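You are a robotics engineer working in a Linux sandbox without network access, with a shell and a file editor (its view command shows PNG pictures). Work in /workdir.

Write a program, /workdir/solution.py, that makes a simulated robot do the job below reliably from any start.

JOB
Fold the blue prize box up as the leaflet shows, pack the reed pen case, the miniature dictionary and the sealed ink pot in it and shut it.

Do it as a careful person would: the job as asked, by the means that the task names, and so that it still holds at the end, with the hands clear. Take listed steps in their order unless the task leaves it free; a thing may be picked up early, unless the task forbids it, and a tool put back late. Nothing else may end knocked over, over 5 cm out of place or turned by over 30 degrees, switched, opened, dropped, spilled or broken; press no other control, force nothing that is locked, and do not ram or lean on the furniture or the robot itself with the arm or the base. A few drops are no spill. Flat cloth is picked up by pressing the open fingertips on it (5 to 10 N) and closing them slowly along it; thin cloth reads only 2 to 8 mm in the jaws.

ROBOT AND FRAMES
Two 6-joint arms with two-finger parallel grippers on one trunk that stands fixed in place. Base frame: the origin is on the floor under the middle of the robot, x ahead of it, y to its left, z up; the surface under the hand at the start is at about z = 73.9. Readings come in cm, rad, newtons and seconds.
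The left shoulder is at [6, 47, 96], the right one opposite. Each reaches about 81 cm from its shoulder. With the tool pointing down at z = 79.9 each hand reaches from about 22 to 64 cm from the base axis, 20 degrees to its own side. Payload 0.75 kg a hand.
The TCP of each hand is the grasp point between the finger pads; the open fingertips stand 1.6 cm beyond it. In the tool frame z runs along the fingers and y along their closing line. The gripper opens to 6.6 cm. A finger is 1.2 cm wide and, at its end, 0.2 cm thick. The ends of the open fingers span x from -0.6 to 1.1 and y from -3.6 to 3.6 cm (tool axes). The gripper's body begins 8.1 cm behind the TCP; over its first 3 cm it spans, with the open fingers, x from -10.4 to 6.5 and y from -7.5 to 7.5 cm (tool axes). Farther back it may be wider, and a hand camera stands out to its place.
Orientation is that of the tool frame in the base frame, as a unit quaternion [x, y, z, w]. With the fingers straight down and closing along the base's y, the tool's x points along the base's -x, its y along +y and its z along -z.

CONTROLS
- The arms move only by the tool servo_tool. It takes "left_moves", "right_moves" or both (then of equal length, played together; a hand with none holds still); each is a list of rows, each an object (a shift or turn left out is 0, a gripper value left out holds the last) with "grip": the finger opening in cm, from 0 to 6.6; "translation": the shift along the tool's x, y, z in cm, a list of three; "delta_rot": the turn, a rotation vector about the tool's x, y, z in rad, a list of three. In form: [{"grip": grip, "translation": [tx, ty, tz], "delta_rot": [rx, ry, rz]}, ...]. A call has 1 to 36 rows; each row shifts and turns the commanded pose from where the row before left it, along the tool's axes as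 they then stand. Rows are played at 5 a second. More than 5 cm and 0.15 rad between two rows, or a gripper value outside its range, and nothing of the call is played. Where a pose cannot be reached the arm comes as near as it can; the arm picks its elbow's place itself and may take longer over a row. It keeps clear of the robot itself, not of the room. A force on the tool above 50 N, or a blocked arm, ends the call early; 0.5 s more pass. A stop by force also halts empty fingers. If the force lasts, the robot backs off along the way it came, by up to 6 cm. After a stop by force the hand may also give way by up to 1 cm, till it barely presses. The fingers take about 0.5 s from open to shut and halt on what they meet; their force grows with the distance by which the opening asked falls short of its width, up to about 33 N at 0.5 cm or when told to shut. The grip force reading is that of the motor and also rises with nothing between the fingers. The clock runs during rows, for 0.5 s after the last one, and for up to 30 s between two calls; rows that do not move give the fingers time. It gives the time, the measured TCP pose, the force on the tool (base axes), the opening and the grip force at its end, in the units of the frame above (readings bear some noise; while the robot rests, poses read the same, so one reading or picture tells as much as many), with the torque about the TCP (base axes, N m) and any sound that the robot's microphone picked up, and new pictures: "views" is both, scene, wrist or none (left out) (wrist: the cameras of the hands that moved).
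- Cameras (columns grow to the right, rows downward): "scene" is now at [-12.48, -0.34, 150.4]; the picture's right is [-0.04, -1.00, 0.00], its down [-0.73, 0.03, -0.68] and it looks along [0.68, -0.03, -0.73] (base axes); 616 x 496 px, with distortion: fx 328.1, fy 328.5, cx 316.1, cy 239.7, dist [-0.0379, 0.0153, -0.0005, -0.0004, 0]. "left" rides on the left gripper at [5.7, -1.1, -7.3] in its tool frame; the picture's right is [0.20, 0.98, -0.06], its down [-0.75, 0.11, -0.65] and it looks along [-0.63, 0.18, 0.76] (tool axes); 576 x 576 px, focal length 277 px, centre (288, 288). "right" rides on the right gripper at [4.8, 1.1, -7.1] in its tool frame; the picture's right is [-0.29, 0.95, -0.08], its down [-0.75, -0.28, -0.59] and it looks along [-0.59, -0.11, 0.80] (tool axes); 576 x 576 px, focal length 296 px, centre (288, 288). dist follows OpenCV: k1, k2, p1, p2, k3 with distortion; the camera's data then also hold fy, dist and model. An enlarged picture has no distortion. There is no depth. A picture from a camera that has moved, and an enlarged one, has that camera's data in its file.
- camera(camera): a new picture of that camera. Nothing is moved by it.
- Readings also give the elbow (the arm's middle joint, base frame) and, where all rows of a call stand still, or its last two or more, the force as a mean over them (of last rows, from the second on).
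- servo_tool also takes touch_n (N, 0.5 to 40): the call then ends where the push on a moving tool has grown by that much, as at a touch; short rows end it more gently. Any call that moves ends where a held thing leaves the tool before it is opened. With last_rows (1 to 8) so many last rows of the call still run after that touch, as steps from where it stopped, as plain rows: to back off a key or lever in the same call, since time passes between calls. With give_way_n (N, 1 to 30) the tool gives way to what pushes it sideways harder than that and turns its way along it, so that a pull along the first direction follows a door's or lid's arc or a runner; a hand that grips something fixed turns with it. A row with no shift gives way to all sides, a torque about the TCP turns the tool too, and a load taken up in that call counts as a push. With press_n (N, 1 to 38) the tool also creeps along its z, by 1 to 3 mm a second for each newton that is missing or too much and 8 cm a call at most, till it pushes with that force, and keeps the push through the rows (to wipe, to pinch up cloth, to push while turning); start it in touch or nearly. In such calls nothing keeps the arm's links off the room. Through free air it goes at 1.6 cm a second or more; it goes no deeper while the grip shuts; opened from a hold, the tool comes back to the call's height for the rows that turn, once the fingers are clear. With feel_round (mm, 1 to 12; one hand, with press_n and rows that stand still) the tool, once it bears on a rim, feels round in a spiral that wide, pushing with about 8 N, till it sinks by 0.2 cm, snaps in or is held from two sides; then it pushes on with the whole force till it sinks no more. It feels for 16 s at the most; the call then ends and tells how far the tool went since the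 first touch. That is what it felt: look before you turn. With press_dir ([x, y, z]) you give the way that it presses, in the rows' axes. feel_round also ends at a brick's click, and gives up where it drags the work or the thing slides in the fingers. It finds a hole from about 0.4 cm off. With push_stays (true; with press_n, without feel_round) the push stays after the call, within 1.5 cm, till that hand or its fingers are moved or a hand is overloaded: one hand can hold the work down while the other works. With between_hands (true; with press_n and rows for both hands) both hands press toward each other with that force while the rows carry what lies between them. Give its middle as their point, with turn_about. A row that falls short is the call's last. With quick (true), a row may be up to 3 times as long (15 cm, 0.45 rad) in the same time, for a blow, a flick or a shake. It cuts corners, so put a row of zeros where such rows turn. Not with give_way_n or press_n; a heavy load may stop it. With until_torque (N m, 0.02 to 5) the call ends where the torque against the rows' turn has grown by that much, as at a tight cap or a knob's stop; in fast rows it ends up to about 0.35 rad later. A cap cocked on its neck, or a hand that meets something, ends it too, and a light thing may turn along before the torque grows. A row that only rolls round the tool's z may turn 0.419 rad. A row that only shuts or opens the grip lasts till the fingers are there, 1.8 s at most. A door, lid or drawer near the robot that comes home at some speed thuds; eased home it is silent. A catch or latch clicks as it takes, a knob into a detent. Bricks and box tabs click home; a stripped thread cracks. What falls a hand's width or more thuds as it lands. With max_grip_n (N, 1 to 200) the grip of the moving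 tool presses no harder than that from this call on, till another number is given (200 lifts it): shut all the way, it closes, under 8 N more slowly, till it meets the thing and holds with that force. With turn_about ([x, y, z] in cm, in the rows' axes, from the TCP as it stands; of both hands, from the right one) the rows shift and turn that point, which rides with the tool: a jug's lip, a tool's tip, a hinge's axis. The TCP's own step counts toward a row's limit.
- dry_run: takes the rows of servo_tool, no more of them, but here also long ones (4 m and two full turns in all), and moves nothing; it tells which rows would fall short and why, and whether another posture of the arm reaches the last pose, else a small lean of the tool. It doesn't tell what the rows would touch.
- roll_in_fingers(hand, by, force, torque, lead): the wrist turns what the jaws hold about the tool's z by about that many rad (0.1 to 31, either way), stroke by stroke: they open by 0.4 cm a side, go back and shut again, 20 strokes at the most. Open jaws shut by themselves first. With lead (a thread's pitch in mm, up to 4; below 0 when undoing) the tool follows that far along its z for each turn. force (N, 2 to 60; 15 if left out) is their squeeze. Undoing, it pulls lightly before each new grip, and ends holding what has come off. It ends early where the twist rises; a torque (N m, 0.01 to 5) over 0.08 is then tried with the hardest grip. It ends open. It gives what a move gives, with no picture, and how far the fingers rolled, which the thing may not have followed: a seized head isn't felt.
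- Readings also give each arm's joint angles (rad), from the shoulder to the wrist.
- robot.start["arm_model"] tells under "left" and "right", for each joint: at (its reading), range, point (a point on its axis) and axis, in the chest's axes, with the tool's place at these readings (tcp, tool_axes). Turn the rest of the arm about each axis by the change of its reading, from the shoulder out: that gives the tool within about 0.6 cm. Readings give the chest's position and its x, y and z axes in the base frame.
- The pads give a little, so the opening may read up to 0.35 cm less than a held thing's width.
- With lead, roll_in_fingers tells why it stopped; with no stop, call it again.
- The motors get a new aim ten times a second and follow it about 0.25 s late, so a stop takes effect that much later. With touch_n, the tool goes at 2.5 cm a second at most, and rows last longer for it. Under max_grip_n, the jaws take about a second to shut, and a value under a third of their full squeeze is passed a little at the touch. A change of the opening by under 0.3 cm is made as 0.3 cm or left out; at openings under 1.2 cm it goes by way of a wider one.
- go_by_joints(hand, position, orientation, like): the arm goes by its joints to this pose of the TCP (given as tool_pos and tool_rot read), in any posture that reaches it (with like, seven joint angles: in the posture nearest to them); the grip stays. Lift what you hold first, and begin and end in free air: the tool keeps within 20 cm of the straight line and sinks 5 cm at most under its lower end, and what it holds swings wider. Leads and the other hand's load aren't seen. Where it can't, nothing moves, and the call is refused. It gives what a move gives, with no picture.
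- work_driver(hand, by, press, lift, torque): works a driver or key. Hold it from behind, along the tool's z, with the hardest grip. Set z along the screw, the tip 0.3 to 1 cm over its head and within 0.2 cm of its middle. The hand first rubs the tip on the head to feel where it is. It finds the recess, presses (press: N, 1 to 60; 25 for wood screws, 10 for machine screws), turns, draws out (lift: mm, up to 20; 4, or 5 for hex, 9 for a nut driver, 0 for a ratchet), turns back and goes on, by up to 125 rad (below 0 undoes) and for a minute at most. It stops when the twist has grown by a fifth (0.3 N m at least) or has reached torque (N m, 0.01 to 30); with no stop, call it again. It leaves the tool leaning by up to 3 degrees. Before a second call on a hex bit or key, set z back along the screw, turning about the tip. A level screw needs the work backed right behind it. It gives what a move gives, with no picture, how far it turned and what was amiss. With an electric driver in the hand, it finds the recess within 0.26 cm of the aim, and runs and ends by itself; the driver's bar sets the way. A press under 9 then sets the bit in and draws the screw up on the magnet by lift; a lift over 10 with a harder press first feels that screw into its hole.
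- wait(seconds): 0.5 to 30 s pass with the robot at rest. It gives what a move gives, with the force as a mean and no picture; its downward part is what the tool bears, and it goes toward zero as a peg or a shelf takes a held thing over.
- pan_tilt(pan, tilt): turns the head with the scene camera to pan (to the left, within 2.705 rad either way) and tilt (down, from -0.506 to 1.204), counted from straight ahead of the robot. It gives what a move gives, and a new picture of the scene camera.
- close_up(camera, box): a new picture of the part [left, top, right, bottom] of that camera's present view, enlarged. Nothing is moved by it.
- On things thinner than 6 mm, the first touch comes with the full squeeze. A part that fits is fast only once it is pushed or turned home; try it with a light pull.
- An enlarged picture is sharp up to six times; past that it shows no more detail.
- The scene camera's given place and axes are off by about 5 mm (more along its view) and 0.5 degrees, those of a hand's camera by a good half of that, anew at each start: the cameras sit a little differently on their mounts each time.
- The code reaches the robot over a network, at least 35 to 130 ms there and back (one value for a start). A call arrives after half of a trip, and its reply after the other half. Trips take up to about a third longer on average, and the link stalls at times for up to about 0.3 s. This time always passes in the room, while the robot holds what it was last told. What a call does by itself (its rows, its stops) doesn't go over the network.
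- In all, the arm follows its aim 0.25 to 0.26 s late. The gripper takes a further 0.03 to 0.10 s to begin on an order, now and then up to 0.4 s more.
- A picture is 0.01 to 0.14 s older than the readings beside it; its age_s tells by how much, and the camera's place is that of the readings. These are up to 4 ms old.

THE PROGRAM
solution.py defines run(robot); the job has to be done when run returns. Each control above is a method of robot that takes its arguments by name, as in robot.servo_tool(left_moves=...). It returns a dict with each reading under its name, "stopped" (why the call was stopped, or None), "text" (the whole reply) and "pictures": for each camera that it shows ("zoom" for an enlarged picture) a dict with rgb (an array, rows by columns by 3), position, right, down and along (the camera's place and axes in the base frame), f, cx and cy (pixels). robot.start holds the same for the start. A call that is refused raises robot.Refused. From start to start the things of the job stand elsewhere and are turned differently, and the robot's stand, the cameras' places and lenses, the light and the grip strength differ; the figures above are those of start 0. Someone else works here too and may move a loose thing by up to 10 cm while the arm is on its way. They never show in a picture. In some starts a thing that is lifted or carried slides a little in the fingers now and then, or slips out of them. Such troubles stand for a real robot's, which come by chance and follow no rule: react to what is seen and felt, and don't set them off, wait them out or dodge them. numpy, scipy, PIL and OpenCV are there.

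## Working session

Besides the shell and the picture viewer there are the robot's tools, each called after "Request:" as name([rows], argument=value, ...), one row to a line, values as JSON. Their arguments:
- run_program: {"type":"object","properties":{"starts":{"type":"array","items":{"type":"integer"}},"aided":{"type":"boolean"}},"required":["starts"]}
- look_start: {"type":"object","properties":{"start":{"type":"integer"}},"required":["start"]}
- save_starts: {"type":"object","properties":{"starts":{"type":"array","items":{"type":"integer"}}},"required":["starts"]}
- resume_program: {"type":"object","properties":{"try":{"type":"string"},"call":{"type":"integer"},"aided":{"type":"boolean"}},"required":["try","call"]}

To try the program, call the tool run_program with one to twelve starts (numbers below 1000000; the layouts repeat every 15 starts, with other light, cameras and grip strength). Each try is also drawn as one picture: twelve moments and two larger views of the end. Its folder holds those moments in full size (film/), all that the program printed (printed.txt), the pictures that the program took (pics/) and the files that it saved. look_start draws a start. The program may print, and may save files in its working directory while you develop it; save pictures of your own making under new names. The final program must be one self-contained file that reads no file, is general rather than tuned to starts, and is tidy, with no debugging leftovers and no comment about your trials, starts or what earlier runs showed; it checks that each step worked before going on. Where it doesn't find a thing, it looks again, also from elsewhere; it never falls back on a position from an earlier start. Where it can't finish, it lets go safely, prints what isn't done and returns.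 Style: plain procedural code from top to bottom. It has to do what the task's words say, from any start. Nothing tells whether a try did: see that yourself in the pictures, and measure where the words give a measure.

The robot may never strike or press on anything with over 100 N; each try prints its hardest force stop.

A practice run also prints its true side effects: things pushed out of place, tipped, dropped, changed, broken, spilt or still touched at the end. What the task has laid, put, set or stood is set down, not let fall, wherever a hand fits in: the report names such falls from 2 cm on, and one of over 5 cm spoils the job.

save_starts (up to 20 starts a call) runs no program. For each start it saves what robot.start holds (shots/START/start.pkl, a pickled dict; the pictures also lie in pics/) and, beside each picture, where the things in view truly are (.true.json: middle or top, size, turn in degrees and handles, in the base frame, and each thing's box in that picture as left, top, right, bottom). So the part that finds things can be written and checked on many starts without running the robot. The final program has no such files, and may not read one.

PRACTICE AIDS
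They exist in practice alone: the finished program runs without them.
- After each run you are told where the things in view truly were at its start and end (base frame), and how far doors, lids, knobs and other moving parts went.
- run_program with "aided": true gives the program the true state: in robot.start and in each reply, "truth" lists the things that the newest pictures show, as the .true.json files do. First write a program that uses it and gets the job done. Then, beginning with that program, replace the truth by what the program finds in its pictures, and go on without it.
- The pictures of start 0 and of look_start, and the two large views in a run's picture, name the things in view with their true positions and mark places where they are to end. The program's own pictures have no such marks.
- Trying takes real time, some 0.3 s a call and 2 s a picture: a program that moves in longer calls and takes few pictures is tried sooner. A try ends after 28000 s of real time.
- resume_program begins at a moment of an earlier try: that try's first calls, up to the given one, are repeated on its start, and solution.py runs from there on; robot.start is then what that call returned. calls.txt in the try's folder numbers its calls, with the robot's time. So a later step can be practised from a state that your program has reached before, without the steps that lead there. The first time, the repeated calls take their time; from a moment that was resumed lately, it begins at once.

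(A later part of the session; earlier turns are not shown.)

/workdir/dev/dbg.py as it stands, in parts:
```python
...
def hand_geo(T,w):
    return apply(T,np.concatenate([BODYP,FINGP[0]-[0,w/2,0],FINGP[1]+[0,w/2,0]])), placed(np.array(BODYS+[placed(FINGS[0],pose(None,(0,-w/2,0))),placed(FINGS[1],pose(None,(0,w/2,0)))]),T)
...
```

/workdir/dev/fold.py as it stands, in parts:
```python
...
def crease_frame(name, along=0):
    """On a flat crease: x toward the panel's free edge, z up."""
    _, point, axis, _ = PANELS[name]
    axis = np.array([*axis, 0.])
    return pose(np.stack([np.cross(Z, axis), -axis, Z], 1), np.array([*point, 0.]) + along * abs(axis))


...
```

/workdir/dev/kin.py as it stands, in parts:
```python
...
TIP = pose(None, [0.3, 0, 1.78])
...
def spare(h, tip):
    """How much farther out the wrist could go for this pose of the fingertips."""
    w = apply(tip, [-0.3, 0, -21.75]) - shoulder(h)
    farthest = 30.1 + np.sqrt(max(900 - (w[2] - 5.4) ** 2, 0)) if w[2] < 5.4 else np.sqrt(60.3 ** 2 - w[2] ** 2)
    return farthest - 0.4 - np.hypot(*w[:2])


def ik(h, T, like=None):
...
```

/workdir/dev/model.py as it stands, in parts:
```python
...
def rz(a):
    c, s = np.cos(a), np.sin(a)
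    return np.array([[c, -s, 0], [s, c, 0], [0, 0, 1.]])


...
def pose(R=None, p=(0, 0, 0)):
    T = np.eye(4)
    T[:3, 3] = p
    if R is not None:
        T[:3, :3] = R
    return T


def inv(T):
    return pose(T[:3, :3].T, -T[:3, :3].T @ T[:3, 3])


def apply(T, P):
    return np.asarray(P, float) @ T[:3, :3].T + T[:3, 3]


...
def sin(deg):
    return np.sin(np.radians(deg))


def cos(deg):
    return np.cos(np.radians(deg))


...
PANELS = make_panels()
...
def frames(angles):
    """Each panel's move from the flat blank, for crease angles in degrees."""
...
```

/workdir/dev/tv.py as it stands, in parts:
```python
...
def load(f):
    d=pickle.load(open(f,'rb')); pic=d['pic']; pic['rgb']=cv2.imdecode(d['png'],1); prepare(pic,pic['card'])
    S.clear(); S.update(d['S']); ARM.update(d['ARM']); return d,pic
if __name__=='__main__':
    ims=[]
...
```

```bash
cd /workdir && cat dev/kin.py dev/dbg.py dev/fake.py dev/mk.py dev/res.sh dev/e1.py dev/e2.py; sed -n '/^def look/,/^def calibrate/p' dev/calib.py
```

```text
from model import *
# ---------------------------------------------------------------- the arms

SIDE = {'left': 1, 'right': -1}
LOW = np.array([-3.054, -1.815, 0.035, -3.054, -1.833, -3.054])
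HIGH = np.array([3.054, 1.222, 3.107, 3.054, 2.199, 3.054])
LINKS = np.array([[0, 0, 0], [5.96, 0, 30], [0, 0, 20], [0, 0, 10], [0, 0, 10.47], [0, 0, 9.5]])
WEIGHTS = np.array([0, 0.078, 0.032, 0.04, 0.04, 0.03])
STIFFNESS = np.array([190, 265, 227, 78, 37, 10.4])
TIP = pose(None, [0.3, 0, 1.78])


def shoulder(h):
    return np.array([6., 47 * SIDE[h], 96])


def chain(h, q):
    """The tool's pose, the joints' axes and points, and gravity's torque on each joint."""
    R, p, axes, points = np.eye(3), shoulder(h), [], []
    for j in range(6):
        pitch = j in (1, 2, 4)
        axes.append(R[:, 1 if pitch else 2])
        points.append(p)
        R = R @ (ry(q[j]) if pitch else rz(q[j]))
        p = p + R @ LINKS[j]
    axes, points = np.array(axes), np.array(points)
    middles = (points + np.r_[points[1:], [p]]) / 2
    levers = np.array([WEIGHTS[j:] @ (middles[j:] - points[j]) for j in range(6)])
    return pose(R, p), axes, points, axes[:, 1] * levers[:, 0] - axes[:, 0] * levers[:, 1]


def fk(h, q):
    return chain(h, q)[0]


def spare(h, tip):
    """How much farther out the wrist could go for this pose of the fingertips."""
    w = apply(tip, [-0.3, 0, -21.75]) - shoulder(h)
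    farthest = 30.1 + np.sqrt(max(900 - (w[2] - 5.4) ** 2, 0)) if w[2] < 5.4 else np.sqrt(60.3 ** 2 - w[2] ** 2)
    return farthest - 0.4 - np.hypot(*w[:2])


def ik(h, T, like=None):
    upper, kink = np.hypot(5.96, 30), np.arctan2(5.96, 30)
    w = apply(T, [0, 0, -19.97]) - shoulder(h)
    bend = np.arccos(np.clip((w @ w - upper ** 2 - 900) / (60 * upper), -1, 1))
    waist = np.arctan2(w[1], w[0])
    lift = np.arctan2(np.hypot(*w[:2]), w[2]) - np.arctan2(30 * np.sin(bend), upper + 30 * np.cos(bend)) - kink
    M = (rz(waist) @ ry(lift + bend + kink)).T @ T[:3, :3]
    q = np.array([waist, lift, bend + kink, np.arctan2(M[1, 2], M[0, 2]), np.arccos(np.clip(M[2, 2], -1, 1)),
                  np.arctan2(M[2, 1], -M[2, 0])])
    if like is None:
        return q
    ways = [like + (v - like + np.pi) % (2 * np.pi) - np.pi for v in (q, q * [1, 1, 1, 1, -1, 1] + [0, 0, 0, np.pi, 0, np.pi])]
    return min(ways, key=lambda v: abs(v - like).sum())


def joints(reply, h):
    s = -SIDE[h]
    return np.array(reply[h + '_joint angles'])[[0, 1, 3, 4, 5, 6]] * [s, 1, 1, s, 1, s]


def read_tool(reply, h):
    return pose(Rot.from_quat(reply[h + '_tool_rot']).as_matrix(), reply[h + '_tool_pos'])


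def joint_errors(h, q, errors):
    """errors: six zero offsets, then the sag of shoulder, elbow and wrist under load, then the last joint's play."""
    load = chain(h, q)[3]
    return errors[:6] + load * errors[[6, 6, 7, 8, 8, 8]] + np.r_[np.zeros(5), errors[9] * np.tanh(10 * fk(h, q)[2, 1])]


def true_tool(reply, h, errors):
    q = joints(reply, h)
    T = fk(h, q + joint_errors(h, q, errors))
    T[:3, 3] += np.array(reply[h + '_tool_pos']) - fk(h, q)[:3, 3]
    return T


def aim(heading, lean, roll=0):
    """Fingers leaning from straight down toward a heading; at roll 0 they close level, the camera underneath."""
    return rz(np.radians(heading)) @ ry(np.radians(180 - lean)) @ rz(np.radians(roll))


from steps import *
def draw(pic,T,ang={},fit=None,sc=1):
    im=cv2.resize(pic['rgb'],None,fx=sc,fy=sc,interpolation=cv2.INTER_CUBIC); F=frames(ang)
    if fit is None or 'k' not in fit:
      for n,q in PANELS.items():
        Q=apply(T@F[n],np.c_[q[3],np.zeros(len(q[3]))])
        if (Q[:,2]>1).all(): cv2.polylines(im,[((project(pic,Q)+.5)*sc*16-8).astype('i4')],True,(255,255,0),1,cv2.LINE_AA,4)
    else:
      for k,g in zip(fit['k'],fit['good']):
        p=project(pic,apply(T@F[NAMES[RIM_PANEL[k]]],RIM_POINT[k]))
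        cv2.circle(im,tuple(((p+.5)*sc).astype(int)),1,(0,255,0) if g else (255,0,0),-1)
    return im
import pickle,base64,time
from PIL import Image
np.set_printoptions(precision=2,suppress=True,linewidth=200)
TN={'':'floor','inner wall':'inner','wall top':'top','front wall':'front','back wall':'back','lid':'lid','lid flap':'flap','left side':'near','right side':'far','left front ear':'near_fe','right front ear':'far_fe','left back ear':'near_be','right back ear':'far_be','left lid wing':'near_wing','right lid wing':'far_wing'}
D=dict(done=0,skip=0,depth=0,stop=999,held=False,t0=time.time())
def log(*a):
    print(*a,file=open('log.txt','a'))
class Spy:
    def __init__(s,r): s.r=r; s.n=0; s.truth={}; s.fresh={}; s.start=r.start; s.Refused=r.Refused; s.note(r.start)
    def note(s,o):
        if o.get('truth') and o.get('pictures'):
            s.fresh={TN.get(t['name'].replace('blue prize box','').strip(),t['name']):t for t in o['truth']}
            for n in SIZES:
                if n in s.fresh and n in s.truth and np.abs(np.subtract(s.fresh[n]['centre'],s.truth[n]['centre'])).max()>.25 and D['done']<29:
                    t=s.fresh[n]; log('   THING',n.split()[-1],s.truth[n]['centre'],'->',t['centre'],t['yaw'],t.get('tilt'))
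            s.truth.update(s.fresh)
    def __getattr__(s,n):
        f=getattr(s.r,n)
        def g(**k):
            s.n+=1; o=f(**k); s.note(o)
            if n not in('close_up','camera','dry_run','pan_tilt'):
                for l in o['text'].split('\n'):
                    if l.strip() and not l.startswith(('time_s','left_','right_','chest','head pan')) and 'joints allow' not in l and 'stops so far' not in l: log('   [%d %.0fs]'%(s.n,o['time_s']),l[:110])
            return o
        return g
def ckpt(tag):
    pickle.dump(({k:v for k,v in S.items() if k not in('robot','check')},ARM,S['robot'].n,D['done'],S['robot'].truth),open('ck_%s_%d.pkl'%(tag,S['robot'].n),'wb'))
_begin=begin
def begin(robot):
    if 'BLOB' not in globals(): return _begin(Spy(robot))
    s,a,n,D['skip'],t=min((pickle.loads(base64.b64decode(b)) for b in BLOB),key=lambda c:sum(abs(joints(c[0]['reply'],h)-joints(robot.start,h)).sum() for h in SIDE)); S.update(tuck=106,missed=None,clicks=0,tries=dict.fromkeys(HINGES,0),locked={k:90 for k,v in s['angles'].items() if v==90 and s['angles']['front']==90}); S.update(s); ARM.update(a); S['robot']=Spy(robot); S['robot'].n=n; S['robot'].truth=t
_persist=persist
def persist(step,*args):
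    top=D['depth']==0
    if top:
        D['done']+=1
        if D['done']<=D['skip']: return
        if D['done']>min(D['stop'],D['skip']+D.get('steps',99)): raise SystemExit
    tag=step.__name__+' '+' '.join(a.split()[-1] for a in args if isinstance(a,str))
    def f(*a):
        n=S['robot'].n
        if top: log('== %d %s #%d t%.0f real %.0f'%(D['done'],tag,n,S['reply']['time_s'],time.time()-D['t0']))
        try: ok=step(*a)
        except RuntimeError as e: log('   ERROR',tag,e); [rep(h) for h in SIDE if ARM[h]['post'] is None and ARM[h]['goal'][2,3]<95]; fail(); raise
        if not ok: log('   FAILED',tag); print('failed',tag,S['robot'].n); fail()
        return ok
    f.__name__=step.__name__; D['depth']+=1
    try: _persist(f,*args)
    finally: D['depth']-=1
    if top: ckpt('%02d'%D['done'])
def fail():
    D['fails']=D.get('fails',0)+1
    if D['fails']>=D.get('maxfail',99): peek('failed'); raise SystemExit
def rep(h,tag=''):
    B=inv(S['box']); log('  ',tag,h,'goal',(B@ARM[h]['goal'])[:3,3],'at',(B@tip_of(h))[:3,3],'push',ARM[h]['push'].round(1),'F',S['reply'][h+'_wrist_force'],'w',width_of(h),S['reply'][h+'_grasp_force'])
_insist=insist
def insist(h,*a,**k): _insist(h,*a,**k); rep(h,'insist')
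def edge_pts(p,step=1.0):
    p=np.array(p,float); out=[]
    for a,b in [(i,(i+1)%4) for i in range(4)]+[(4+i,4+(i+1)%4) for i in range(4)]+[(i,i+4) for i in range(4)]:
        out+=list(np.linspace(p[a],p[b],int(np.linalg.norm(p[a]-p[b])/step)+2))
    return np.array(out)
BLK=[ring(*b[:4],b[4])+ring(*b[:4],b[5]) for b in HAND_BLOCKS]
BODYP=np.concatenate([edge_pts(b) for b in BLK]); BODYS=[hull(b) for b in BLK]
FING=[ring(-0.2,.8,0,s*.26,1.78)+ring(-2.8,2.4,s*.6,s*3.3,-5.5) for s in (-1,1)]; FINGP=[edge_pts(f) for f in FING]; FINGS=[hull(f) for f in FING]
def hand_geo(T,w):
    return apply(T,np.concatenate([BODYP,FINGP[0]-[0,w/2,0],FINGP[1]+[0,w/2,0]])), placed(np.array(BODYS+[placed(FINGS[0],pose(None,(0,-w/2,0))),placed(FINGS[1],pose(None,(0,w/2,0)))]),T)
def sdist(P,solids): return (solids[...,:3]@P.T+solids[...,3:]).max(1).min()
_command_for,_send=command_for,send; PEND={h:[] for h in SIDE}
def command_for(h,goal,grip,push):
    PEND[h].append((goal,grip)); return _command_for(h,goal,grip,push)
def send(commands,**o):
    check(commands); _send(commands,**o)
    if D.get('trace') and D['trace'](D['done']):
        for h in commands: rep(h,'#%d'%S['robot'].n)
def check(commands):
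    n=max(map(len,commands.values())); m={}
    def low(k,v): m[k]=min(m.get(k,99),v)
    for i in list(range(n))[::-2]:
        G={}
        for h in SIDE:
            tip,w=PEND[h][i] if h in commands else (ARM[h]['goal'],ARM[h]['grip'])
            G[h]=hand_geo(reachable(h,tip)@inv(TIP),w)
            if h in commands:
                T=commands[h][i][0]; q=ik(h,T); P=hand_geo(T,w)[0]
                low(h+' slab',np.maximum(P[:,0]-17.8,P[:,2]-83.5).min()-1); low(h+' q5',np.degrees(q[4])-10); low(h+' lim',np.degrees(np.minimum(q-LOW,HIGH-q)[[0,3,4,5]].min())-4)
                if 'box' in S:
                    low(h+' low',G[h][0][:len(BODYP),2].min()-S['box'][2,3]-1.5); low(h+' far',63.5-G[h][0][:,0].max())
                    low(h+' reach',spare(h,tip)+3*(tip[2,3]>S['box'][2,3]+6))
        low('hands',min(sdist(G['left'][0],G['right'][1]),sdist(G['right'][0],G['left'][1]))-1)
    for h in SIDE: PEND[h].clear()
    bad={k:round(float(v),1) for k,v in m.items() if v<-.05}
    old=S.get('bad',{}); S['bad']=bad
    if any(v<old.get(k,.3)-.3 for k,v in bad.items()): log('   CHECK',S['robot'].n+1,bad)
def true_box():
    r=S['robot']; f=r.truth['floor']; ys=[f['yaw']]
    for k,off in(('back',0),('front',180),('near',90),('far',-90)):
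        if k in r.fresh: a=r.fresh[k]['axis']; ys.append((np.degrees(np.arctan2(a[1],a[0]))-off+180)%360-180)
    return pose(rz(np.radians(np.mean(ys))),f['centre'])
def record(pic,tag):
    r=S['robot']
    pickle.dump(dict(pic={k:v for k,v in pic.items() if k not in('soft','blue','linear','rgb')},png=cv2.imencode('.png',pic['rgb'])[1],S={k:({a:b for a,b in v.items() if a!='pictures'} if k=='reply' else v) for k,v in S.items() if k not in('robot','check')},ARM={h:{k:v for k,v in ARM[h].items() if k!='views'} for h in SIDE},fresh=r.fresh,truth=r.truth),open('s_%03d_%s.pkl'%(r.n,tag),'wb'))
def changes():
    r=S['robot']; A={k:t['now'] for k,t in r.truth.items() if 'now' in t}; D['stale']=set(A)-set(r.fresh)
    old=D.setdefault('shown',{}); ch={k:v for k,v in A.items() if abs(v-old.get(k,0))>1.5}; old.update(ch)
    return A,' '.join('%s=%.0f'%kv for kv in sorted(ch.items()))
def peek(tag):
    scene_picture(corners(S['box'],S['angles']),14); r=S['robot']
    if r.truth: f=r.truth['floor']; log('  ',tag,'#%d'%r.n,changes()[1],f['centre'][:2],f['yaw'],f['tilt'] or '')
_wait=wait
def wait(s):
    _wait(s)
    if D['held'] and s>1: peek('held')
    if s==1: log('   let_go widths',width_of('left'),width_of('right'))
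_fit_box=fit_box
def fit_box(pic,*a,**k): D['fit']=f=_fit_box(pic,*a,**k); D['pic']=pic; return f
_look=look
def look(**ranges):
    r=S['robot']; n=r.n; d=_look(**ranges); o='   look #%d%s d%.1f s%.2f (%.1f %.1f %.1f)'%(r.n,'!'*(r.n-n-1),d,D['fit']['share'],*S['box'][:2,3],yaw_of(S['box']))
    if D.get('rec'): record(D['pic'],'look')
    if not r.truth: log(o,' '.join('%s=%.0f'%(k,S['angles'][k]) for k in ranges)); return d
    if D['done']<=8 and d<.3: S['toff']=inv(S['scene'])@S['box']@inv(true_box())
    e=gap(S['box'],S['scene']@S.get('toff',np.eye(4))@true_box()); A,ch=changes()
    bad=' '.join('%s %.0f/%.0f%s'%(k,v,A.get(k,0),'?'*(k in D['stale'])) for k,v in S['angles'].items() if abs(v-A.get(k,0))>(99 if k in('top','inner') and S['angles']['front']>80 else 2.5 if k in ranges else 9 if k in('top','inner') else 6) and (k not in D['stale'] or k in ranges))
    log(o,ch,'OFF %.1f %.1f %.1f'%(e[0],e[1],np.degrees(e[5])) if np.hypot(*e[:2])>.25 or abs(e[5])>.03 else '','EST '+bad if bad else '')
    return d
_sightings=sightings
def sightings(pic,name,own=None):
    f=_sightings(pic,name,own); r=S['robot']; o=''
    if D.get('rec'): record(pic,name.split()[-1])
    if f and name in r.truth and 'toff' in S:
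        t=r.truth[name]; T=S['scene']@S['toff']; per=90 if name==POT else 180
        o='err %s %.0f'%((f[0]['pose'][:2,3]-apply(T,t['centre'])[:2]).round(1),(yaw_of(f[0]['pose'])-t['yaw']-yaw_of(T)-90*(name==BOOK)+per/2)%per-per/2)
    log('   see #%d'%r.n,own or 'scene',name.split()[-1],[int(t['cost']) for t in f],*([f[0]['pose'][:2,3].round(1),apply(inv(S['box']),f[0]['pose'][:3,3]).round(1),f[0]['size'].round(1)] if f else []),o)
    return f
_work=work
def work(paths,step=2.5,**o):
    c=D.get('chunk',{}).get(D['done'])
    if not c: return _work(paths,step,**o)
    n=max(map(len,paths.values()))
    for i in range(0,n,c):
        _work({h:p[i:i+c] or p[-1:] for h,p in paths.items()},step,**o)
        for h in paths:
            rep(h)
            if D.get('wrist'): tipshot(h,D['wrist'])
        peek('row %d/%d'%(min(i+c,n),n))
def tipshot(h,s,r=55):
    p=S['robot'].start['pictures'].get(h) or dict(f=290,cx=288,cy=288)
    uv=project(dict(f=p['f'],cx=288,cy=288),apply(inv(ARM[h]['mount']),[.3,s*width_of(h)/2,1.5]))
    pic=S['robot'].close_up(camera=h,box=[int(v) for v in np.clip(np.r_[uv-r,uv+r],0,576)])['pictures']['zoom']
    Image.fromarray(pic['rgb']).save('w_%03d.png'%S['robot'].n)
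# dry run of solution.py (mk.py e0.py) against an ideal kinematic robot: CHECK lines in /tmp/fake/log.txt, swept map
import sys,os,numpy as np,pickle,json,glob
os.makedirs('/tmp/fake',exist_ok=True); os.chdir('/tmp/fake'); os.system('rm -f *.pkl log.txt')
g={}; exec(compile(open('/workdir/solution.py').read(),'solution.py','exec'),g); S,ARM=g['S'],g['ARM']
n=int(sys.argv[1]) if len(sys.argv)>1 else 6
class Fake:
    class Refused(Exception): pass
    start=pickle.load(open('/workdir/shots/%d/start.pkl'%n,'rb')); t=0; start.pop('truth',0)
    def out(s):
        o=dict(stopped=None,text='click',time_s=s.t,pictures={})
        for h,k in g['SIDE'].items():
            a=ARM[h]; q=a['q']; T=g['fk'](h,q); q=q*[-k,1,1,-k,1,-k]
            o.update({h+'_joint angles':list(np.insert(q,2,0)),h+'_tool_pos':list(T[:3,3]),h+'_tool_rot':list(g['Rot'].from_matrix(T[:3,:3]).as_quat()),h+'_width':max(a['grip'],s.w.get(h,0)),h+'_wrist_force':[0,0,0],h+'_grasp_force':0,h+'_ft_torque':[0,0,0]})
        return o
    w={}
    def servo_tool(s,**k):
        s.w=dict(Fake.w,**(dict(left=5.4,right=5.4) if k.get('max_grip_n') in(10.5,9,6) else {})); s.t+=.6+.2*max(len(v) for n,v in k.items() if n.endswith('moves')); return s.out()
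    def wait(s,seconds): s.t+=seconds; return s.out()
t=json.load(open('/workdir/shots/%d/pics/000_scene.true.json'%n)); T={x['name']:x for x in (t if isinstance(t,list) else t['things'])}
P=lambda x,a=0,z=74:g['pose'](g['rz'](np.radians(x['yaw']+a)),[*x['centre'][:2],z])
def find_blank(): S['box']=P(T['blue prize box']); g['rest'](); return True
def calibrate(): g['rest'](); return True
def find_things(*a):
    g['rest']()
    for k in a: S['things'].setdefault(k,dict(pose=P(T[k],90*('dict' in k),73.85),size=np.array(g['SIZES'][k]),cost=0))
    return True
_put=g['put']
def put(name,h,spot,*a):
    g['log']('   PUT',name,S['things'][name]['pose'][:2,3],spot[:2,3],'lean %.0f'%np.degrees(np.arccos(-g['grasp_pose'](h,name)[2,2])))
    Fake.w[h]=g['SIZES'][name][1]; _put(name,h,spot,*a); Fake.w[h]=0
xs,ys=np.arange(15,70),np.arange(-50,45); H=np.full((len(xs),len(ys)),99.); _c=g['command_for']
def command_for(h,goal,grip,push):
    if 8<g['D']['done']<26:
        p=g['hand_geo'](g['reachable'](h,goal)@g['inv'](g['TIP']),grip)[0]; p=p[p[:,2]<79]
        np.minimum.at(H,(np.clip(p[:,0].round().astype(int)-15,0,54),np.clip(p[:,1].round().astype(int)+50,0,94)),p[:,2]-73.85)
    return _c(h,goal,grip,push)
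g.update(find_blank=find_blank,calibrate=calibrate,find_things=find_things,put=put,command_for=command_for,look=lambda **k:0,peek=lambda t:0,insist=lambda *a:0,hand_picture=lambda h:0,
  sightings=lambda p,name,own=None:[S['things'][name]],side_picture=lambda h:0,covered=lambda *a:0,colour_masks=lambda *a:dict(table=np.ones((9,9))),top_view=lambda p,i,z,x,y:(np.ones((len(x),len(y)))*(x[:,None]>31)*(y>-46),0),slid=lambda h,name,T:T)
g['run'](Fake()); print('time',S['reply']['time_s'],'calls',S['robot'].n)
if len(sys.argv)>2:
    print('   '+''.join('%-5d'%y for y in ys[::5]))
    for x,r in list(zip(xs,H))[::-1]:
        if r.min()<9: print(x,''.join('.' if v>5 else str(max(int(v),0)) for v in r))
import sys,base64,re,os
# mk.py exp.py [ckpt.pkl]
os.chdir('/workdir/dev')
parts=[f for f in ['model.py','kin.py','see.py','ctl.py','calib.py','things.py','hands.py','pack.py','fold.py','steps.py'] if os.path.exists(f)]
if sys.argv[1]!='final': parts+=['dbg.py',sys.argv[1]]
s=''.join(open(f).read() for f in parts)
s=re.sub(r'(?m)^from (model|kin|see|ctl|calib|things|hands|pack|fold|steps|dbg) import \*\n','',s)
if len(sys.argv)>2: s+='\nBLOB=%r\n'%[base64.b64encode(open('/workdir/'+f,'rb').read()) for f in sys.argv[2:]]
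compile(s,'s','exec'); open('../solution.py','w').write(s)
#!/bin/bash
# res.sh 'run1 run2 (globs)' ck 'python settings'  -> builds solution.py for resume_program
cd /workdir; f=$(for r in $1; do ls runs/$r/ck_$2_*.pkl; done); echo "$3" > dev/e2.py; python3 dev/mk.py e2.py $f; echo $f
D.update(rec=True,held=True,maxfail=8)
D.update(stop=7,maxfail=4)
def look(**ranges):
    """Finds the box anew, and the angles of the creases named, each within its range. Tells how far the box has moved."""
    before, loose, guess = S['box'], [2, 2, 0.01, 0.001, 0.001, 0.1], (S['box'], S['angles'])
    lids = [dict(back=back, lid=lid) for back, lid in ((0, 0), (45, 0), (54, 25), (54, 52), (87, 70), (87, 94))
            if 'back' in ranges and ranges['back'][0] <= back <= ranges['back'][1] and ranges['lid'][0] <= lid <= ranges['lid'][1]]
    for margin, turn in ((14, 9), (55, 45), (14, 9), (110, 90), (14, 9)):
        pic = scene_picture(np.concatenate([corners(guess[0], {**guess[1], **lid}) for lid in [{}] + lids]), margin)
        hidden = hiding(pic)
        _, B, angles = max(((*search_pose(pic, guess[0], angles, hidden, range(-turn, turn + 1, 3)), angles)
                            for angles in [{**guess[1], **lid} for lid in [{}] + lids]), key=lambda found: found[0])
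        T, best = fit_box(pic, inv(pic['pose']) @ B, angles, loose, hidden=hidden, reaches=(12, 7, 4, 2))['T'], [(0, angles)]
        for names in [('back', 'lid')] + [[name] for name in ranges]:
            if set(names) <= set(ranges):
                found = [(score + gain, angles) for score, start in best
                         for gain, angles in search_angles(pic, T, start, hidden, {name: ranges[name] for name in names})]
                best = sorted(found, key=lambda item: -item[0])[:3]
        creeping = ['back'] if angles['back'] > 20 and 'back' not in ranges else []
        fit = fit_box(pic, T, best[0][1], loose, list(ranges) + creeping, hidden, reaches=(8, 5, 3, 2, 2))
        if fit['share'] > 0.45:
            last, guess = guess[0], (level(pic['pose'] @ fit['T'], before[2, 3]), angles)
            if turn == 9 and apart(last, guess[0]) < 4.5:
                S.update(box=guess[0], angles=fit['angles'])
                return apart(before, S['box'])
    raise RuntimeError('the box is not to be made out')


def view_weight(fit):
    """Square root of a fit's information, with some doubt added about where the camera stood."""
    C = inv(fit['T'])
    lever = np.eye(6)
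    lever[:3, 3:] = np.cross(np.eye(3), C[:3, 3])
    doubt = np.linalg.inv(fit['info'] + 1e-3 * np.eye(6)) + lever @ np.diag([0.04] * 3 + [0.0015] * 3) ** 2 @ lever.T
    return np.linalg.cholesky(np.linalg.inv(doubt)).T


def survey(h):
    """Views of the flat blank from several postures of an arm; they also show where its fingers are."""
    B, s, pics, views = S['box'], SIDE[h], [], []
    for heading, lean, roll, back, height in ((50, 5, 0, 4, 20), (5, 25, 40, 5, 14), (20, 20, -30, 8, 17), (60, 20, -55, 6, 13),
                                              (100, 35, -30, 12, 10), (95, 20, 50, 6, 16)):
        R = aim(-s * heading, lean, s * roll)
        ahead = unit((R @ ARM[h]['mount'][:3, 2]) * [1, 1, 0])
        move({h: [reachable(h, pose(R, apply(B, [0, 4, height]) - back * ahead), 1.5)] * 2}, step=3.5, within=9)
        pic = hand_picture(h)
        fit = fit_box(pic, inv(pic['pose']) @ B, {}, [5] * 3 + [0.1] * 3, hidden=hiding(pic, h), reaches=(60, 40, 25, 15, 8, 5, 3, 2))
        pics.append(pic)
        if fit['count'] > 50 and fit['share'] > 0.5:
            views.append((S['reply'], inv(S['scene']) @ B, fit['T'], view_weight(fit)))
    S['card'][h] = np.median([p['card'] for p in pics])
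    ARM[h]['fingers'] = fit_fingers(pics, inv(cam_pose(pic)) @ read_tool(S['reply'], h), width_of(h))
    rest([h])
    return views


def solve_arms():
    """Fits both arms' errors, their cameras' mounts and the scene camera's place to the views taken."""
    spread = np.r_[np.radians([1.6, 0.8, 1, 4, 2.2, 2, 0.03, 0.2, 0.4, 0.3]), [0.3] * 3, [0.005] * 3]

    def unpack(x):
        shift = S['box'] @ pose(rz(0.03 * x[3]), 1.5 * x[:3]) @ inv(S['box'])
        return shift, {h: x[4 + 16 * i:20 + 16 * i] * spread for i, h in enumerate(SIDE)}

    def misfit(x):
        shift, values = unpack(x)
        out = [x[:14], x[20:30]]
        for h, v in values.items():
            M, info = ARM[h]['fingers']
            out.append(np.linalg.cholesky(info).T @ v[10:])
            for reply, blank, seen, weight in ARM[h]['views']:
                camera = true_tool(reply, h, v[:10]) @ inv(M @ nudge(v[10:]))
                out.append(weight @ gap(inv(camera @ seen) @ shift @ S['scene'] @ blank, np.eye(4)))
        return np.concatenate(out)

    shift, values = unpack(least_squares(misfit, np.zeros(36), loss='soft_l1', f_scale=3, max_nfev=25, ftol=1e-3).x)
    S.update(box=shift @ S['box'], scene=shift @ S['scene'])
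    for h, v in values.items():
        arm = ARM[h]
        arm.update(errors=v[:10], mount=inv(arm['fingers'][0] @ nudge(v[10:])), goal=fk(h, arm['q'] + joint_errors(h, arm['q'], v[:10])) @ TIP)


def calibrate():
```

```bash
cd /workdir && python3 - <<'E'
import json
for n in range(15):
    t=json.load(open('shots/%d/pics/000_scene.true.json'%n)); L=t if isinstance(t,list) else t['things']
    print(n,'; '.join('%s %s %s y%.0f'%(x['name'][:14],[round(v) for v in x.get('centre',x.get('top'))],[round(v) for v in x['size']],x['yaw']) for x in L if 'prize box ' not in x['name'] and not any(k in x['name'] for k in('dictionary','ink pot'))))
E
grep -n "HAND_BLOCKS" -A3 dev/see.py | head -20; cat dev/pack.py
```

```text
0 blue prize box [42, -12, 74] [17, 13, 0] y2; reed pen case [43, 24, 75] [14, 3, 2] y-2
1 blue prize box [43, -15, 75] [17, 13, 0] y-11; reed pen case [53, 30, 76] [14, 3, 2] y-13
2 blue prize box [45, -4, 73] [17, 13, 0] y-10; reed pen case [48, 38, 74] [14, 3, 2] y14
3 blue prize box [44, -14, 74] [17, 13, 0] y8; reed pen case [47, 26, 76] [14, 3, 2] y26
4 blue prize box [44, -12, 74] [17, 13, 0] y26; reed pen case [58, 35, 75] [14, 3, 2] y16
5 blue prize box [47, -11, 75] [17, 13, 0] y5; reed pen case [51, 27, 76] [14, 3, 2] y-39
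6 blue prize box [40, -6, 75] [17, 13, 0] y4; reed pen case [40, 32, 76] [14, 3, 2] y10
7 blue prize box [44, -19, 75] [17, 13, 0] y4; reed pen case [47, 19, 76] [14, 3, 2] y10
8 blue prize box [48, -10, 73] [17, 13, 0] y17; reed pen case [48, 34, 74] [14, 3, 2] y-17
9 blue prize box [49, -8, 75] [17, 13, 0] y4; reed pen case [57, 28, 76] [14, 3, 2] y-32
10 blue prize box [42, -16, 75] [17, 13, 0] y-9; reed pen case [52, 20, 76] [14, 3, 2] y-10
11 blue prize box [39, -11, 73] [17, 13, 0] y-1; reed pen case [56, 34, 74] [14, 3, 2] y-16
12 blue prize box [44, -20, 74] [17, 13, 0] y-2; reed pen case [56, 28, 75] [14, 3, 2] y-46
13 blue prize box [38, -16, 75] [17, 13, 0] y-1; reed pen case [51, 20, 76] [14, 3, 2] y-26
14 blue prize box [45, 6, 73] [17, 13, 0] y16; reed pen case [38, 48, 74] [14, 3, 2] y-32
from hands import *
# ---------------------------------------------------------------- moving the things

WORK, PACK = (39.3, -9), (39.5, -5.5)
FREE = [(24, -25), (37, -33), (44, -33), (56, -26), (56, 19), (45, 27), (24, 27)]
SPOTS = {PEN: (0, 4.15), BOOK: (-2.6, -1.25), POT: (4.7, -1.4)}


def in_box(name):
    return (abs(apply(inv(S['box']), S['things'][name]['pose'][:3, 3])[:2]) < [8.6, 6.6]).all()


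def grasp_pose(h, name):
    """Fingers across the thing's width, leaning along its length as far as the arm's reach needs."""
    thing, period = S['things'][name], 90 if name == POT else 180
    p = thing['pose'][:3, 3]
    outward = yaw_of(S['box']) if in_box(name) else np.degrees(np.arctan2(*(p - shoulder(h))[1::-1]))
    heading = outward + (yaw_of(thing['pose']) - outward + period / 2) % period - period / 2
    thing['pose'] = pose(rz(np.radians(heading)), p)
    tip = pose(aim(heading, np.interp(p[0], [52, 59], [14, 25])), p + Z)
    return leaned(h, leaned(h, tip, tip[:3, 1]), margin=0.3)


def pick(h, name):
    """Goes over the thing, takes its exact place from the hand's camera and grips it."""
    for _ in range(4):
        tip = grasp_pose(h, name)
        travel({h: key(tip @ pose(None, -6 * Z), 6.6)}, within=0.4)
        thing = S['things'][name]
        seen = [t for t in sightings(hand_picture(h), name, h) if t['cost'] < 150 and distance(t, thing) < 3]
        if not seen:
            missed, S['missed'] = S['missed'], thing
            if missed and distance(missed, thing) < 0.7:
                break  # the head's camera has found it in this very place once more
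            raise RuntimeError('it is no longer there')
        S['things'][name] = seen[0]
        if distance(seen[0], thing) < 1.2:
            break
    tip, width = grasp_pose(h, name), S['things'][name]['size'][1]
    move({h: [key(tip @ pose(None, -3.5 * Z), min(width + (1.2 if in_box(name) else 2.6), 6.6))]}, step=1, within=0.15)
    move({h: [tip]}, step=0.6, within=0.2)
    move({h: [key(tip, 0)] * 8}, max_grip_n=15)
    if abs(width_of(h) - width) > 0.9 or np.linalg.norm(gap(tip, tip_of(h))[:3]) > 0.8:
        raise RuntimeError('the grip has missed')
    ARM[h]['load'] = tip
    return tip


def carry_height(name, target):
    """How high the fingertips must be for the thing to pass over all that lies on its way."""
    thing, F = S['things'][name], np.array(list(frames(S['angles']).values()))[RIM_PANEL]
    rims = apply(S['box'], np.einsum('nij,nj->ni', F[:, :3, :3], RIM_POINT) + F[:, :3, 3])
    points = np.concatenate([rims] + [block(t) + 1.5 * Z for other, t in S['things'].items() if other != name])
    near = outside(points[:, :2], np.r_[block(thing), block(dict(thing, pose=target))][:, :2]) < 4.5
    return max([0.5, *(points[near, 2] - S['box'][2, 3])]) + 2.1


def put(name, h, spot, packing):
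    """Carries a thing to a pose on the table, or in the box's frame, and sets it down there."""
    tip = pick(h, name)
    in_hand = inv(S['things'][name]['pose']) @ tip
    target = S['box'] @ spot if packing else spot
    height = carry_height(name, target)
    move({h: [raised(tip, height)]}, step=1)
    move({h: [raised(target @ in_hand, height)]}, step=1.5, within=0.4)
    if packing:
        if look() > 3:
            raise RuntimeError('the box has moved')
        target = S['box'] @ spot
        move({h: [raised(target @ in_hand, 6.3)]}, step=1.2, within=0.15)
    if width_of(h) < 1.5:
        raise RuntimeError('it has slipped out')
    down = pose(None, -0.15 * Z) @ target @ in_hand
    move({h: [down]}, step=0.4)
    if tip_of(h)[2, 3] > down[2, 3] + 0.8:
        raise RuntimeError('it does not go down there')
    ARM[h]['load'], S['things'][name]['pose'] = None, target
    move({h: [key(down, min(width_of(h) + 0.9, 6.6))] * 4 + [raised(down, 7)]}, step=0.8, max_grip_n=200)


def in_the_way(points):
    fingers = apply(S['box'], [(u, v, 0) for u in (-2, 2) for v in (-19, 30)])
    return outside(points[:, :2], np.r_[FREE, corners(S['box'], S['angles'])[:, :2], fingers[:, :2]])


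def parking_spot(name, h):
    """The nearest bare place on the table that is clear of the work and within easy reach."""
    thing, z = S['things'][name], S['box'][2, 3] - HALF
    xs, ys, pic = np.arange(24, 62, 0.5), np.arange(10, 54, 0.5) * SIDE[h], side_picture(h)
    grid = np.stack(np.meshgrid(xs, ys, indexing='ij'), -1).reshape(-1, 2)
    table = colour_masks(pic, covered(pic, None, z + 1))['table'].astype('f4')
    free = (top_view(pic, cv2.medianBlur(table, 3), z, xs, ys)[0].ravel() > 0.5) | (outside(grid, block(thing)[:, :2]) < 2.5)
    free &= in_the_way(grid) > 1.5
    low_camera = -grasp_pose(h, name)[2, 2] < cos(30)
    for other in set(S['things']) - {name}:
        points = block(S['things'][other])
        free &= outside(grid, np.r_[points, points + 8 * low_camera * X][:, :2]) > 3
    shape = np.ones((2 * np.ceil(thing['size'][:2]) + 3).astype(int))
    fits = cv2.erode(free.reshape(len(xs), -1).astype('u1'), shape, borderValue=0).ravel() > 0
    if not fits.any():
        raise RuntimeError('there is no room for it')
    cost = np.linalg.norm(grid - thing['pose'][:2, 3], axis=1) + 3 * np.maximum(abs(grid[:, 0] - 47) - 5, 0)
    return pose(None, [*grid[fits][cost[fits].argmin()], z])


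def nearer_hand(name):
    return 'left' if (name == PEN if in_box(name) else S['things'][name]['pose'][1, 3] > 0) else 'right'


def make_room(name):
    """Sets a thing aside if it lies where the blank or the hands have to go, or at the end of the arm's reach."""
    def is_clear():
        h = nearer_hand(name)
        return in_the_way(block(S['things'][name])).min() > 1 and -grasp_pose(h, name)[2, 2] > cos(26)

    persist(find_things, name)
    if not is_clear():
        put(name, nearer_hand(name), parking_spot(name, nearer_hand(name)), False)
        persist(find_things, name)
    return is_clear()


def pack(name):
    def is_packed():
        u, v, _ = apply(inv(S['box']), block(S['things'][name])).T
        return abs(u).max() < 8.2 and -5.2 < v.min() and v.max() < 6.6

    persist(find_things, name)
    if not is_packed():
        look()
        persist(slide_box, PACK)
        put(name, nearer_hand(name), pose(None, (*SPOTS[name], HALF)), True)
        persist(find_things, name)
        look()
    return is_packed()
```

View /workdir/start0/pics/000_scene.png

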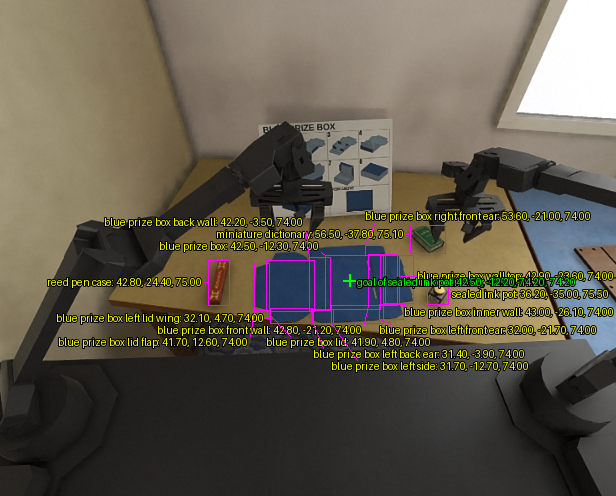

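```bash
cd /workdir/dev && grep -n "HAND_BLOCKS" -A2 *.py | head -12; cat > /tmp/k1.py <<'E'
import sys; sys.path.insert(0,'/workdir/dev')
from dbg import *
def edge_grip(name,along,r,beta,sgn,flip):
    C=crease_frame(name,along); c=abs(np.array([*PANELS[name][2],0.]))*sgn   # side the hand comes from
    z=-cos(beta)*c-sin(beta)*C[:3,0]; y=flip*Z
    return pose(np.stack([np.cross(y,z),y,z],1),apply(C,[r,0,0]))
def test(h,name,along,r,beta,sgn,flip,B,th,amax):
    G=edge_grip(name,along,r,beta,sgn,flip); q=None; Q=[];sp=[];far=[];slab=[];lo=[]
    for a in np.linspace(0,amax,17):
        tip=B@frames({'back':th,name:a})[name]@G
        q=ik(h,tip@inv(TIP),q); Q.append(np.degrees(q)); sp.append(spare(h,tip)); P=hand_geo(tip@inv(TIP),.3)[0]
        far.append(P[:,0].max()); slab.append(np.maximum(P[:,0]-17.8,P[:,2]-83.5).min()); lo.append(P[:,2].min()-74)
    Q=np.array(Q)
    print(h[0],name,'b%d s%d f%d th%d'%(beta,sgn,flip,th),'spare %.1f far %.0f slab %.0f low %.0f'%(min(sp),max(far),min(slab),min(lo)),' '.join('q%d %d..%d'%(j,Q[:,j].min(),Q[:,j].max()) for j in (1,2,3,4,5)),'dq %d'%abs(np.diff(Q,axis=0)).max())
if __name__=='__main__':
  for place,yaw in(((39.5,-5.5),0),((39,-3),8)):
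    B=pose(rz(np.radians(yaw)),(*place,74)); print(place,yaw)
    for name in('near_wing','far_wing'):
      for beta in(20,35):
        for th in (50,):
          for flip in(1,-1): test('left',name,20.3,2.6,beta,1,flip,B,th,155)
    for sgn in(-1,1):
      for beta in(45,65,90):
        for flip in(1,-1): test('left','flap',0,1.2,beta,sgn,flip,B,45,104)
E
python3 /tmp/k1.py
```

```text
calib.py:24:    for x0, x1, y0, y1, z0, z1 in HAND_BLOCKS:
calib.py-25-        parts.append(hull(ring(x0, x1, y0, y1, z0) + ring(x0, x1, y0, y1, z1)))
calib.py-26-    parts = [placed(p, tool) for p in parts]
--
calib.py:34:HAND_BLOCKS = ((-2.9, 3.3, -3.4, 3.4, -4.5, -8.1), (-3.3, 3.3, -7.6, 7.6, -8, -11), (3, 7.5, -3.2, 3.2, -6.4, -9.6),
calib.py-35-               (-13.5, -3, -3.2, 3.2, -8.5, -14.5), (-3.3, 3.3, -3.3, 3.3, -11, -22))
calib.py-36-
--
dbg.py:75:BLK=[ring(*b[:4],b[4])+ring(*b[:4],b[5]) for b in HAND_BLOCKS]
dbg.py-76-BODYP=np.concatenate([edge_pts(b) for b in BLK]); BODYS=[hull(b) for b in BLK]
dbg.py-77-FING=[ring(-0.2,.8,0,s*.26,1.78)+ring(-2.8,2.4,s*.6,s*3.3,-5.5) for s in (-1,1)]; FINGP=[edge_pts(f) for f in FING]; FINGS=[hull(f) for f in FING]
(39.5, -5.5) 0
l near_wing b20 s1 f1 th50 spare 15.2 far 52 slab 3 low 10 q1 9..27 q2 95..134 q3 -222..-166 q4 -59..8 q5 -163..-71 dq 27
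l near_wing b20 s1 f-1 th50 spare 15.8 far 45 slab 3 low 10 q1 9..27 q2 97..134 q3 -222..-163 q4 -58..8 q5 17..98 dq 11
l near_wing b35 s1 f1 th50 spare 9.6 far 54 slab -1 low 9 q1 12..37 q2 78..136 q3 -36..129 q4 22..79 q5 -25..39 dq 26
l near_wing b35 s1 f-1 th50 spare 10.1 far 50 slab 1 low 10 q1 11..36 q2 80..136 q3 -36..130 q4 21..78 q5 154..220 dq 26
l far_wing b20 s1 f1 th50 spare 2.2 far 62 slab 17 low 10 q1 25..55 q2 46..100 q3 -44..-15 q4 22..83 q5 172..313 dq 16
l far_wing b20 s1 f-1 th50 spare 1.6 far 69 slab 10 low 10 q1 25..56 q2 42..101 q3 -44..-14 q4 21..84 q5 -8..131 dq 16
l far_wing b35 s1 f1 th50 spare -3.4 far 67 slab 14 low 10 q1 24..76 q2 11..103 q3 -49..31 q4 16..111 q5 159..251 dq 19
l far_wing b35 s1 f-1 th50 spare -3.9 far 71 slab 8 low 9 q1 24..76 q2 11..103 q3 -49..33 q4 16..111 q5 -20..69 dq 21
l flap b45 s-1 f1 th45 spare 7.5 far 40 slab 1 low 8 q1 14..49 q2 75..134 q3 56..152 q4 24..93 q5 -39..117 dq 21
l flap b45 s-1 f-1 th45 spare 7.0 far 42 slab 6 low 8 q1 13..49 q2 73..134 q3 56..153 q4 23..93 q5 140..299 dq 22
l flap b65 s-1 f1 th45 spare 2.1 far 43 slab 4 low 10 q1 11..59 q2 49..129 q3 -127..49 q4 6..110 q5 -251..-106 dq 76
l flap b65 s-1 f-1 th45 spare 1.7 far 48 slab 10 low 10 q1 11..60 q2 47..128 q3 -123..49 q4 7..110 q5 -70..70 dq 70
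l flap b90 s-1 f1 th45 spare -3.8 far 47 slab 8 low 11 q1 18..77 q2 11..113 q3 -64..42 q4 42..137 q5 -233..-160 dq 22
l flap b90 s-1 f-1 th45 spare -4.1 far 53 slab 14 low 11 q1 19..77 q2 11..111 q3 -64..42 q4 42..137 q5 -52..19 dq 19
l flap b45 s1 f1 th45 spare -9.8 far 58 slab 19 low 8 q1 49..80 q2 11..67 q3 -49..-10 q4 99..156 q5 -258..-176 dq 17
l flap b45 s1 f-1 th45 spare -9.9 far 61 slab 21 low 8 q1 50..80 q2 11..65 q3 -49..-9 q4 99..156 q5 -76..2 dq 13
l flap b65 s1 f1 th45 spare -7.9 far 52 slab 14 low 10 q1 33..78 q2 11..90 q3 -51..19 q4 74..150 q5 -234..-170 dq 16
l flap b65 s1 f-1 th45 spare -8.1 far 59 slab 19 low 10 q1 34..78 q2 11..88 q3 -51..20 q4 75..150 q5 -53..8 dq 15
l flap b90 s1 f1 th45 spare -3.8 far 47 slab 8 low 11 q1 18..77 q2 11..113 q3 -64..42 q4 42..137 q5 -233..-160 dq 22
l flap b90 s1 f-1 th45 spare -4.1 far 53 slab 14 low 11 q1 19..77 q2 11..111 q3 -64..42 q4 42..137 q5 -52..19 dq 19
(39, -3) 8
l near_wing b20 s1 f1 th50 spare 19.4 far 49 slab 2 low 10 q1 7..20 q2 106..138 q3 -46..133 q4 10..50 q5 -32..44 dq 35
l near_wing b20 s1 f-1 th50 spare 20.0 far 42 slab 2 low 10 q1 7..20 q2 107..138 q3 -46..135 q4 9..50 q5 146..226 dq 37
l near_wing b35 s1 f1 th50 spare 13.7 far 51 slab -1 low 9 q1 11..30 q2 91..137 q3 -40..108 q4 31..70 q5 -18..26 dq 18
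l near_wing b35 s1 f-1 th50 spare 14.3 far 46 slab 1 low 10 q1 11..29 q2 92..137 q3 -40..109 q4 31..69 q5 162..207 dq 18
l far_wing b20 s1 f1 th50 spare 8.0 far 58 slab 14 low 10 q1 18..41 q2 73..111 q3 -47..-11 q4 14..70 q5 178..298 dq 15
l far_wing b20 s1 f-1 th50 spare 7.4 far 65 slab 9 low 10 q1 18..42 q2 70..112 q3 -47..-11 q4 14..70 q5 -2..116 dq 15
l far_wing b35 s1 f1 th50 spare 2.4 far 62 slab 12 low 10 q1 19..54 q2 47..112 q3 -47..51 q4 18..93 q5 173..233 dq 17
l far_wing b35 s1 f-1 th50 spare 1.8 far 68 slab 7 low 9 q1 19..56 q2 44..112 q3 -47..52 q4 19..95 q5 -7..53 dq 17
l flap b45 s-1 f1 th45 spare 8.0 far 37 slab 0 low 8 q1 11..48 q2 77..139 q3 51..132 q4 33..99 q5 -31..113 dq 17
l flap b45 s-1 f-1 th45 spare 7.7 far 41 slab 5 low 8 q1 10..48 q2 75..140 q3 52..133 q4 32..99 q5 148..294 dq 18
l flap b65 s-1 f1 th45 spare 3.3 far 41 slab 2 low 10 q1 5..55 q2 56..138 q3 -189..-126 q4 -113..15 q5 -115..-53 dq 63
l flap b65 s-1 f-1 th45 spare 3.0 far 47 slab 6 low 10 q1 5..56 q2 54..137 q3 -181..-133 q4 -113..15 q5 72..122 dq 48
l flap b90 s-1 f1 th45 spare -1.5 far 45 slab 7 low 11 q1 10..77 q2 11..126 q3 -74..35 q4 33..142 q5 -242..-156 dq 19
l flap b90 s-1 f-1 th45 spare -1.7 far 52 slab 10 low 11 q1 11..77 q2 11..125 q3 -73..36 q4 34..142 q5 -61..23 dq 16
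l flap b45 s1 f1 th45 spare -5.8 far 57 slab 14 low 8 q1 38..80 q2 11..88 q3 -52..-23 q4 89..155 q5 -271..-171 dq 19
l flap b45 s1 f-1 th45 spare -5.8 far 58 slab 18 low 8 q1 39..80 q2 11..86 q3 -52..-21 q4 89..155 q5 -90..7 dq 18
l flap b65 s1 f1 th45 spare -4.6 far 52 slab 11 low 10 q1 24..78 q2 11..106 q3 -56..8 q4 66..152 q5 -246..-167 dq 17
l flap b65 s1 f-1 th45 spare -4.8 far 57 slab 14 low 10 q1 25..78 q2 11..105 q3 -56..9 q4 66..152 q5 -65..12 dq 20
l flap b90 s1 f1 th45 spare -1.5 far 45 slab 7 low 11 q1 10..77 q2 11..126 q3 -74..35 q4 33..142 q5 -242..-156 dq 19
l flap b90 s1 f-1 th45 spare -1.7 far 52 slab 10 low 11 q1 11..77 q2 11..125 q3 -73..36 q4 34..142 q5 -61..23 dq 16
```

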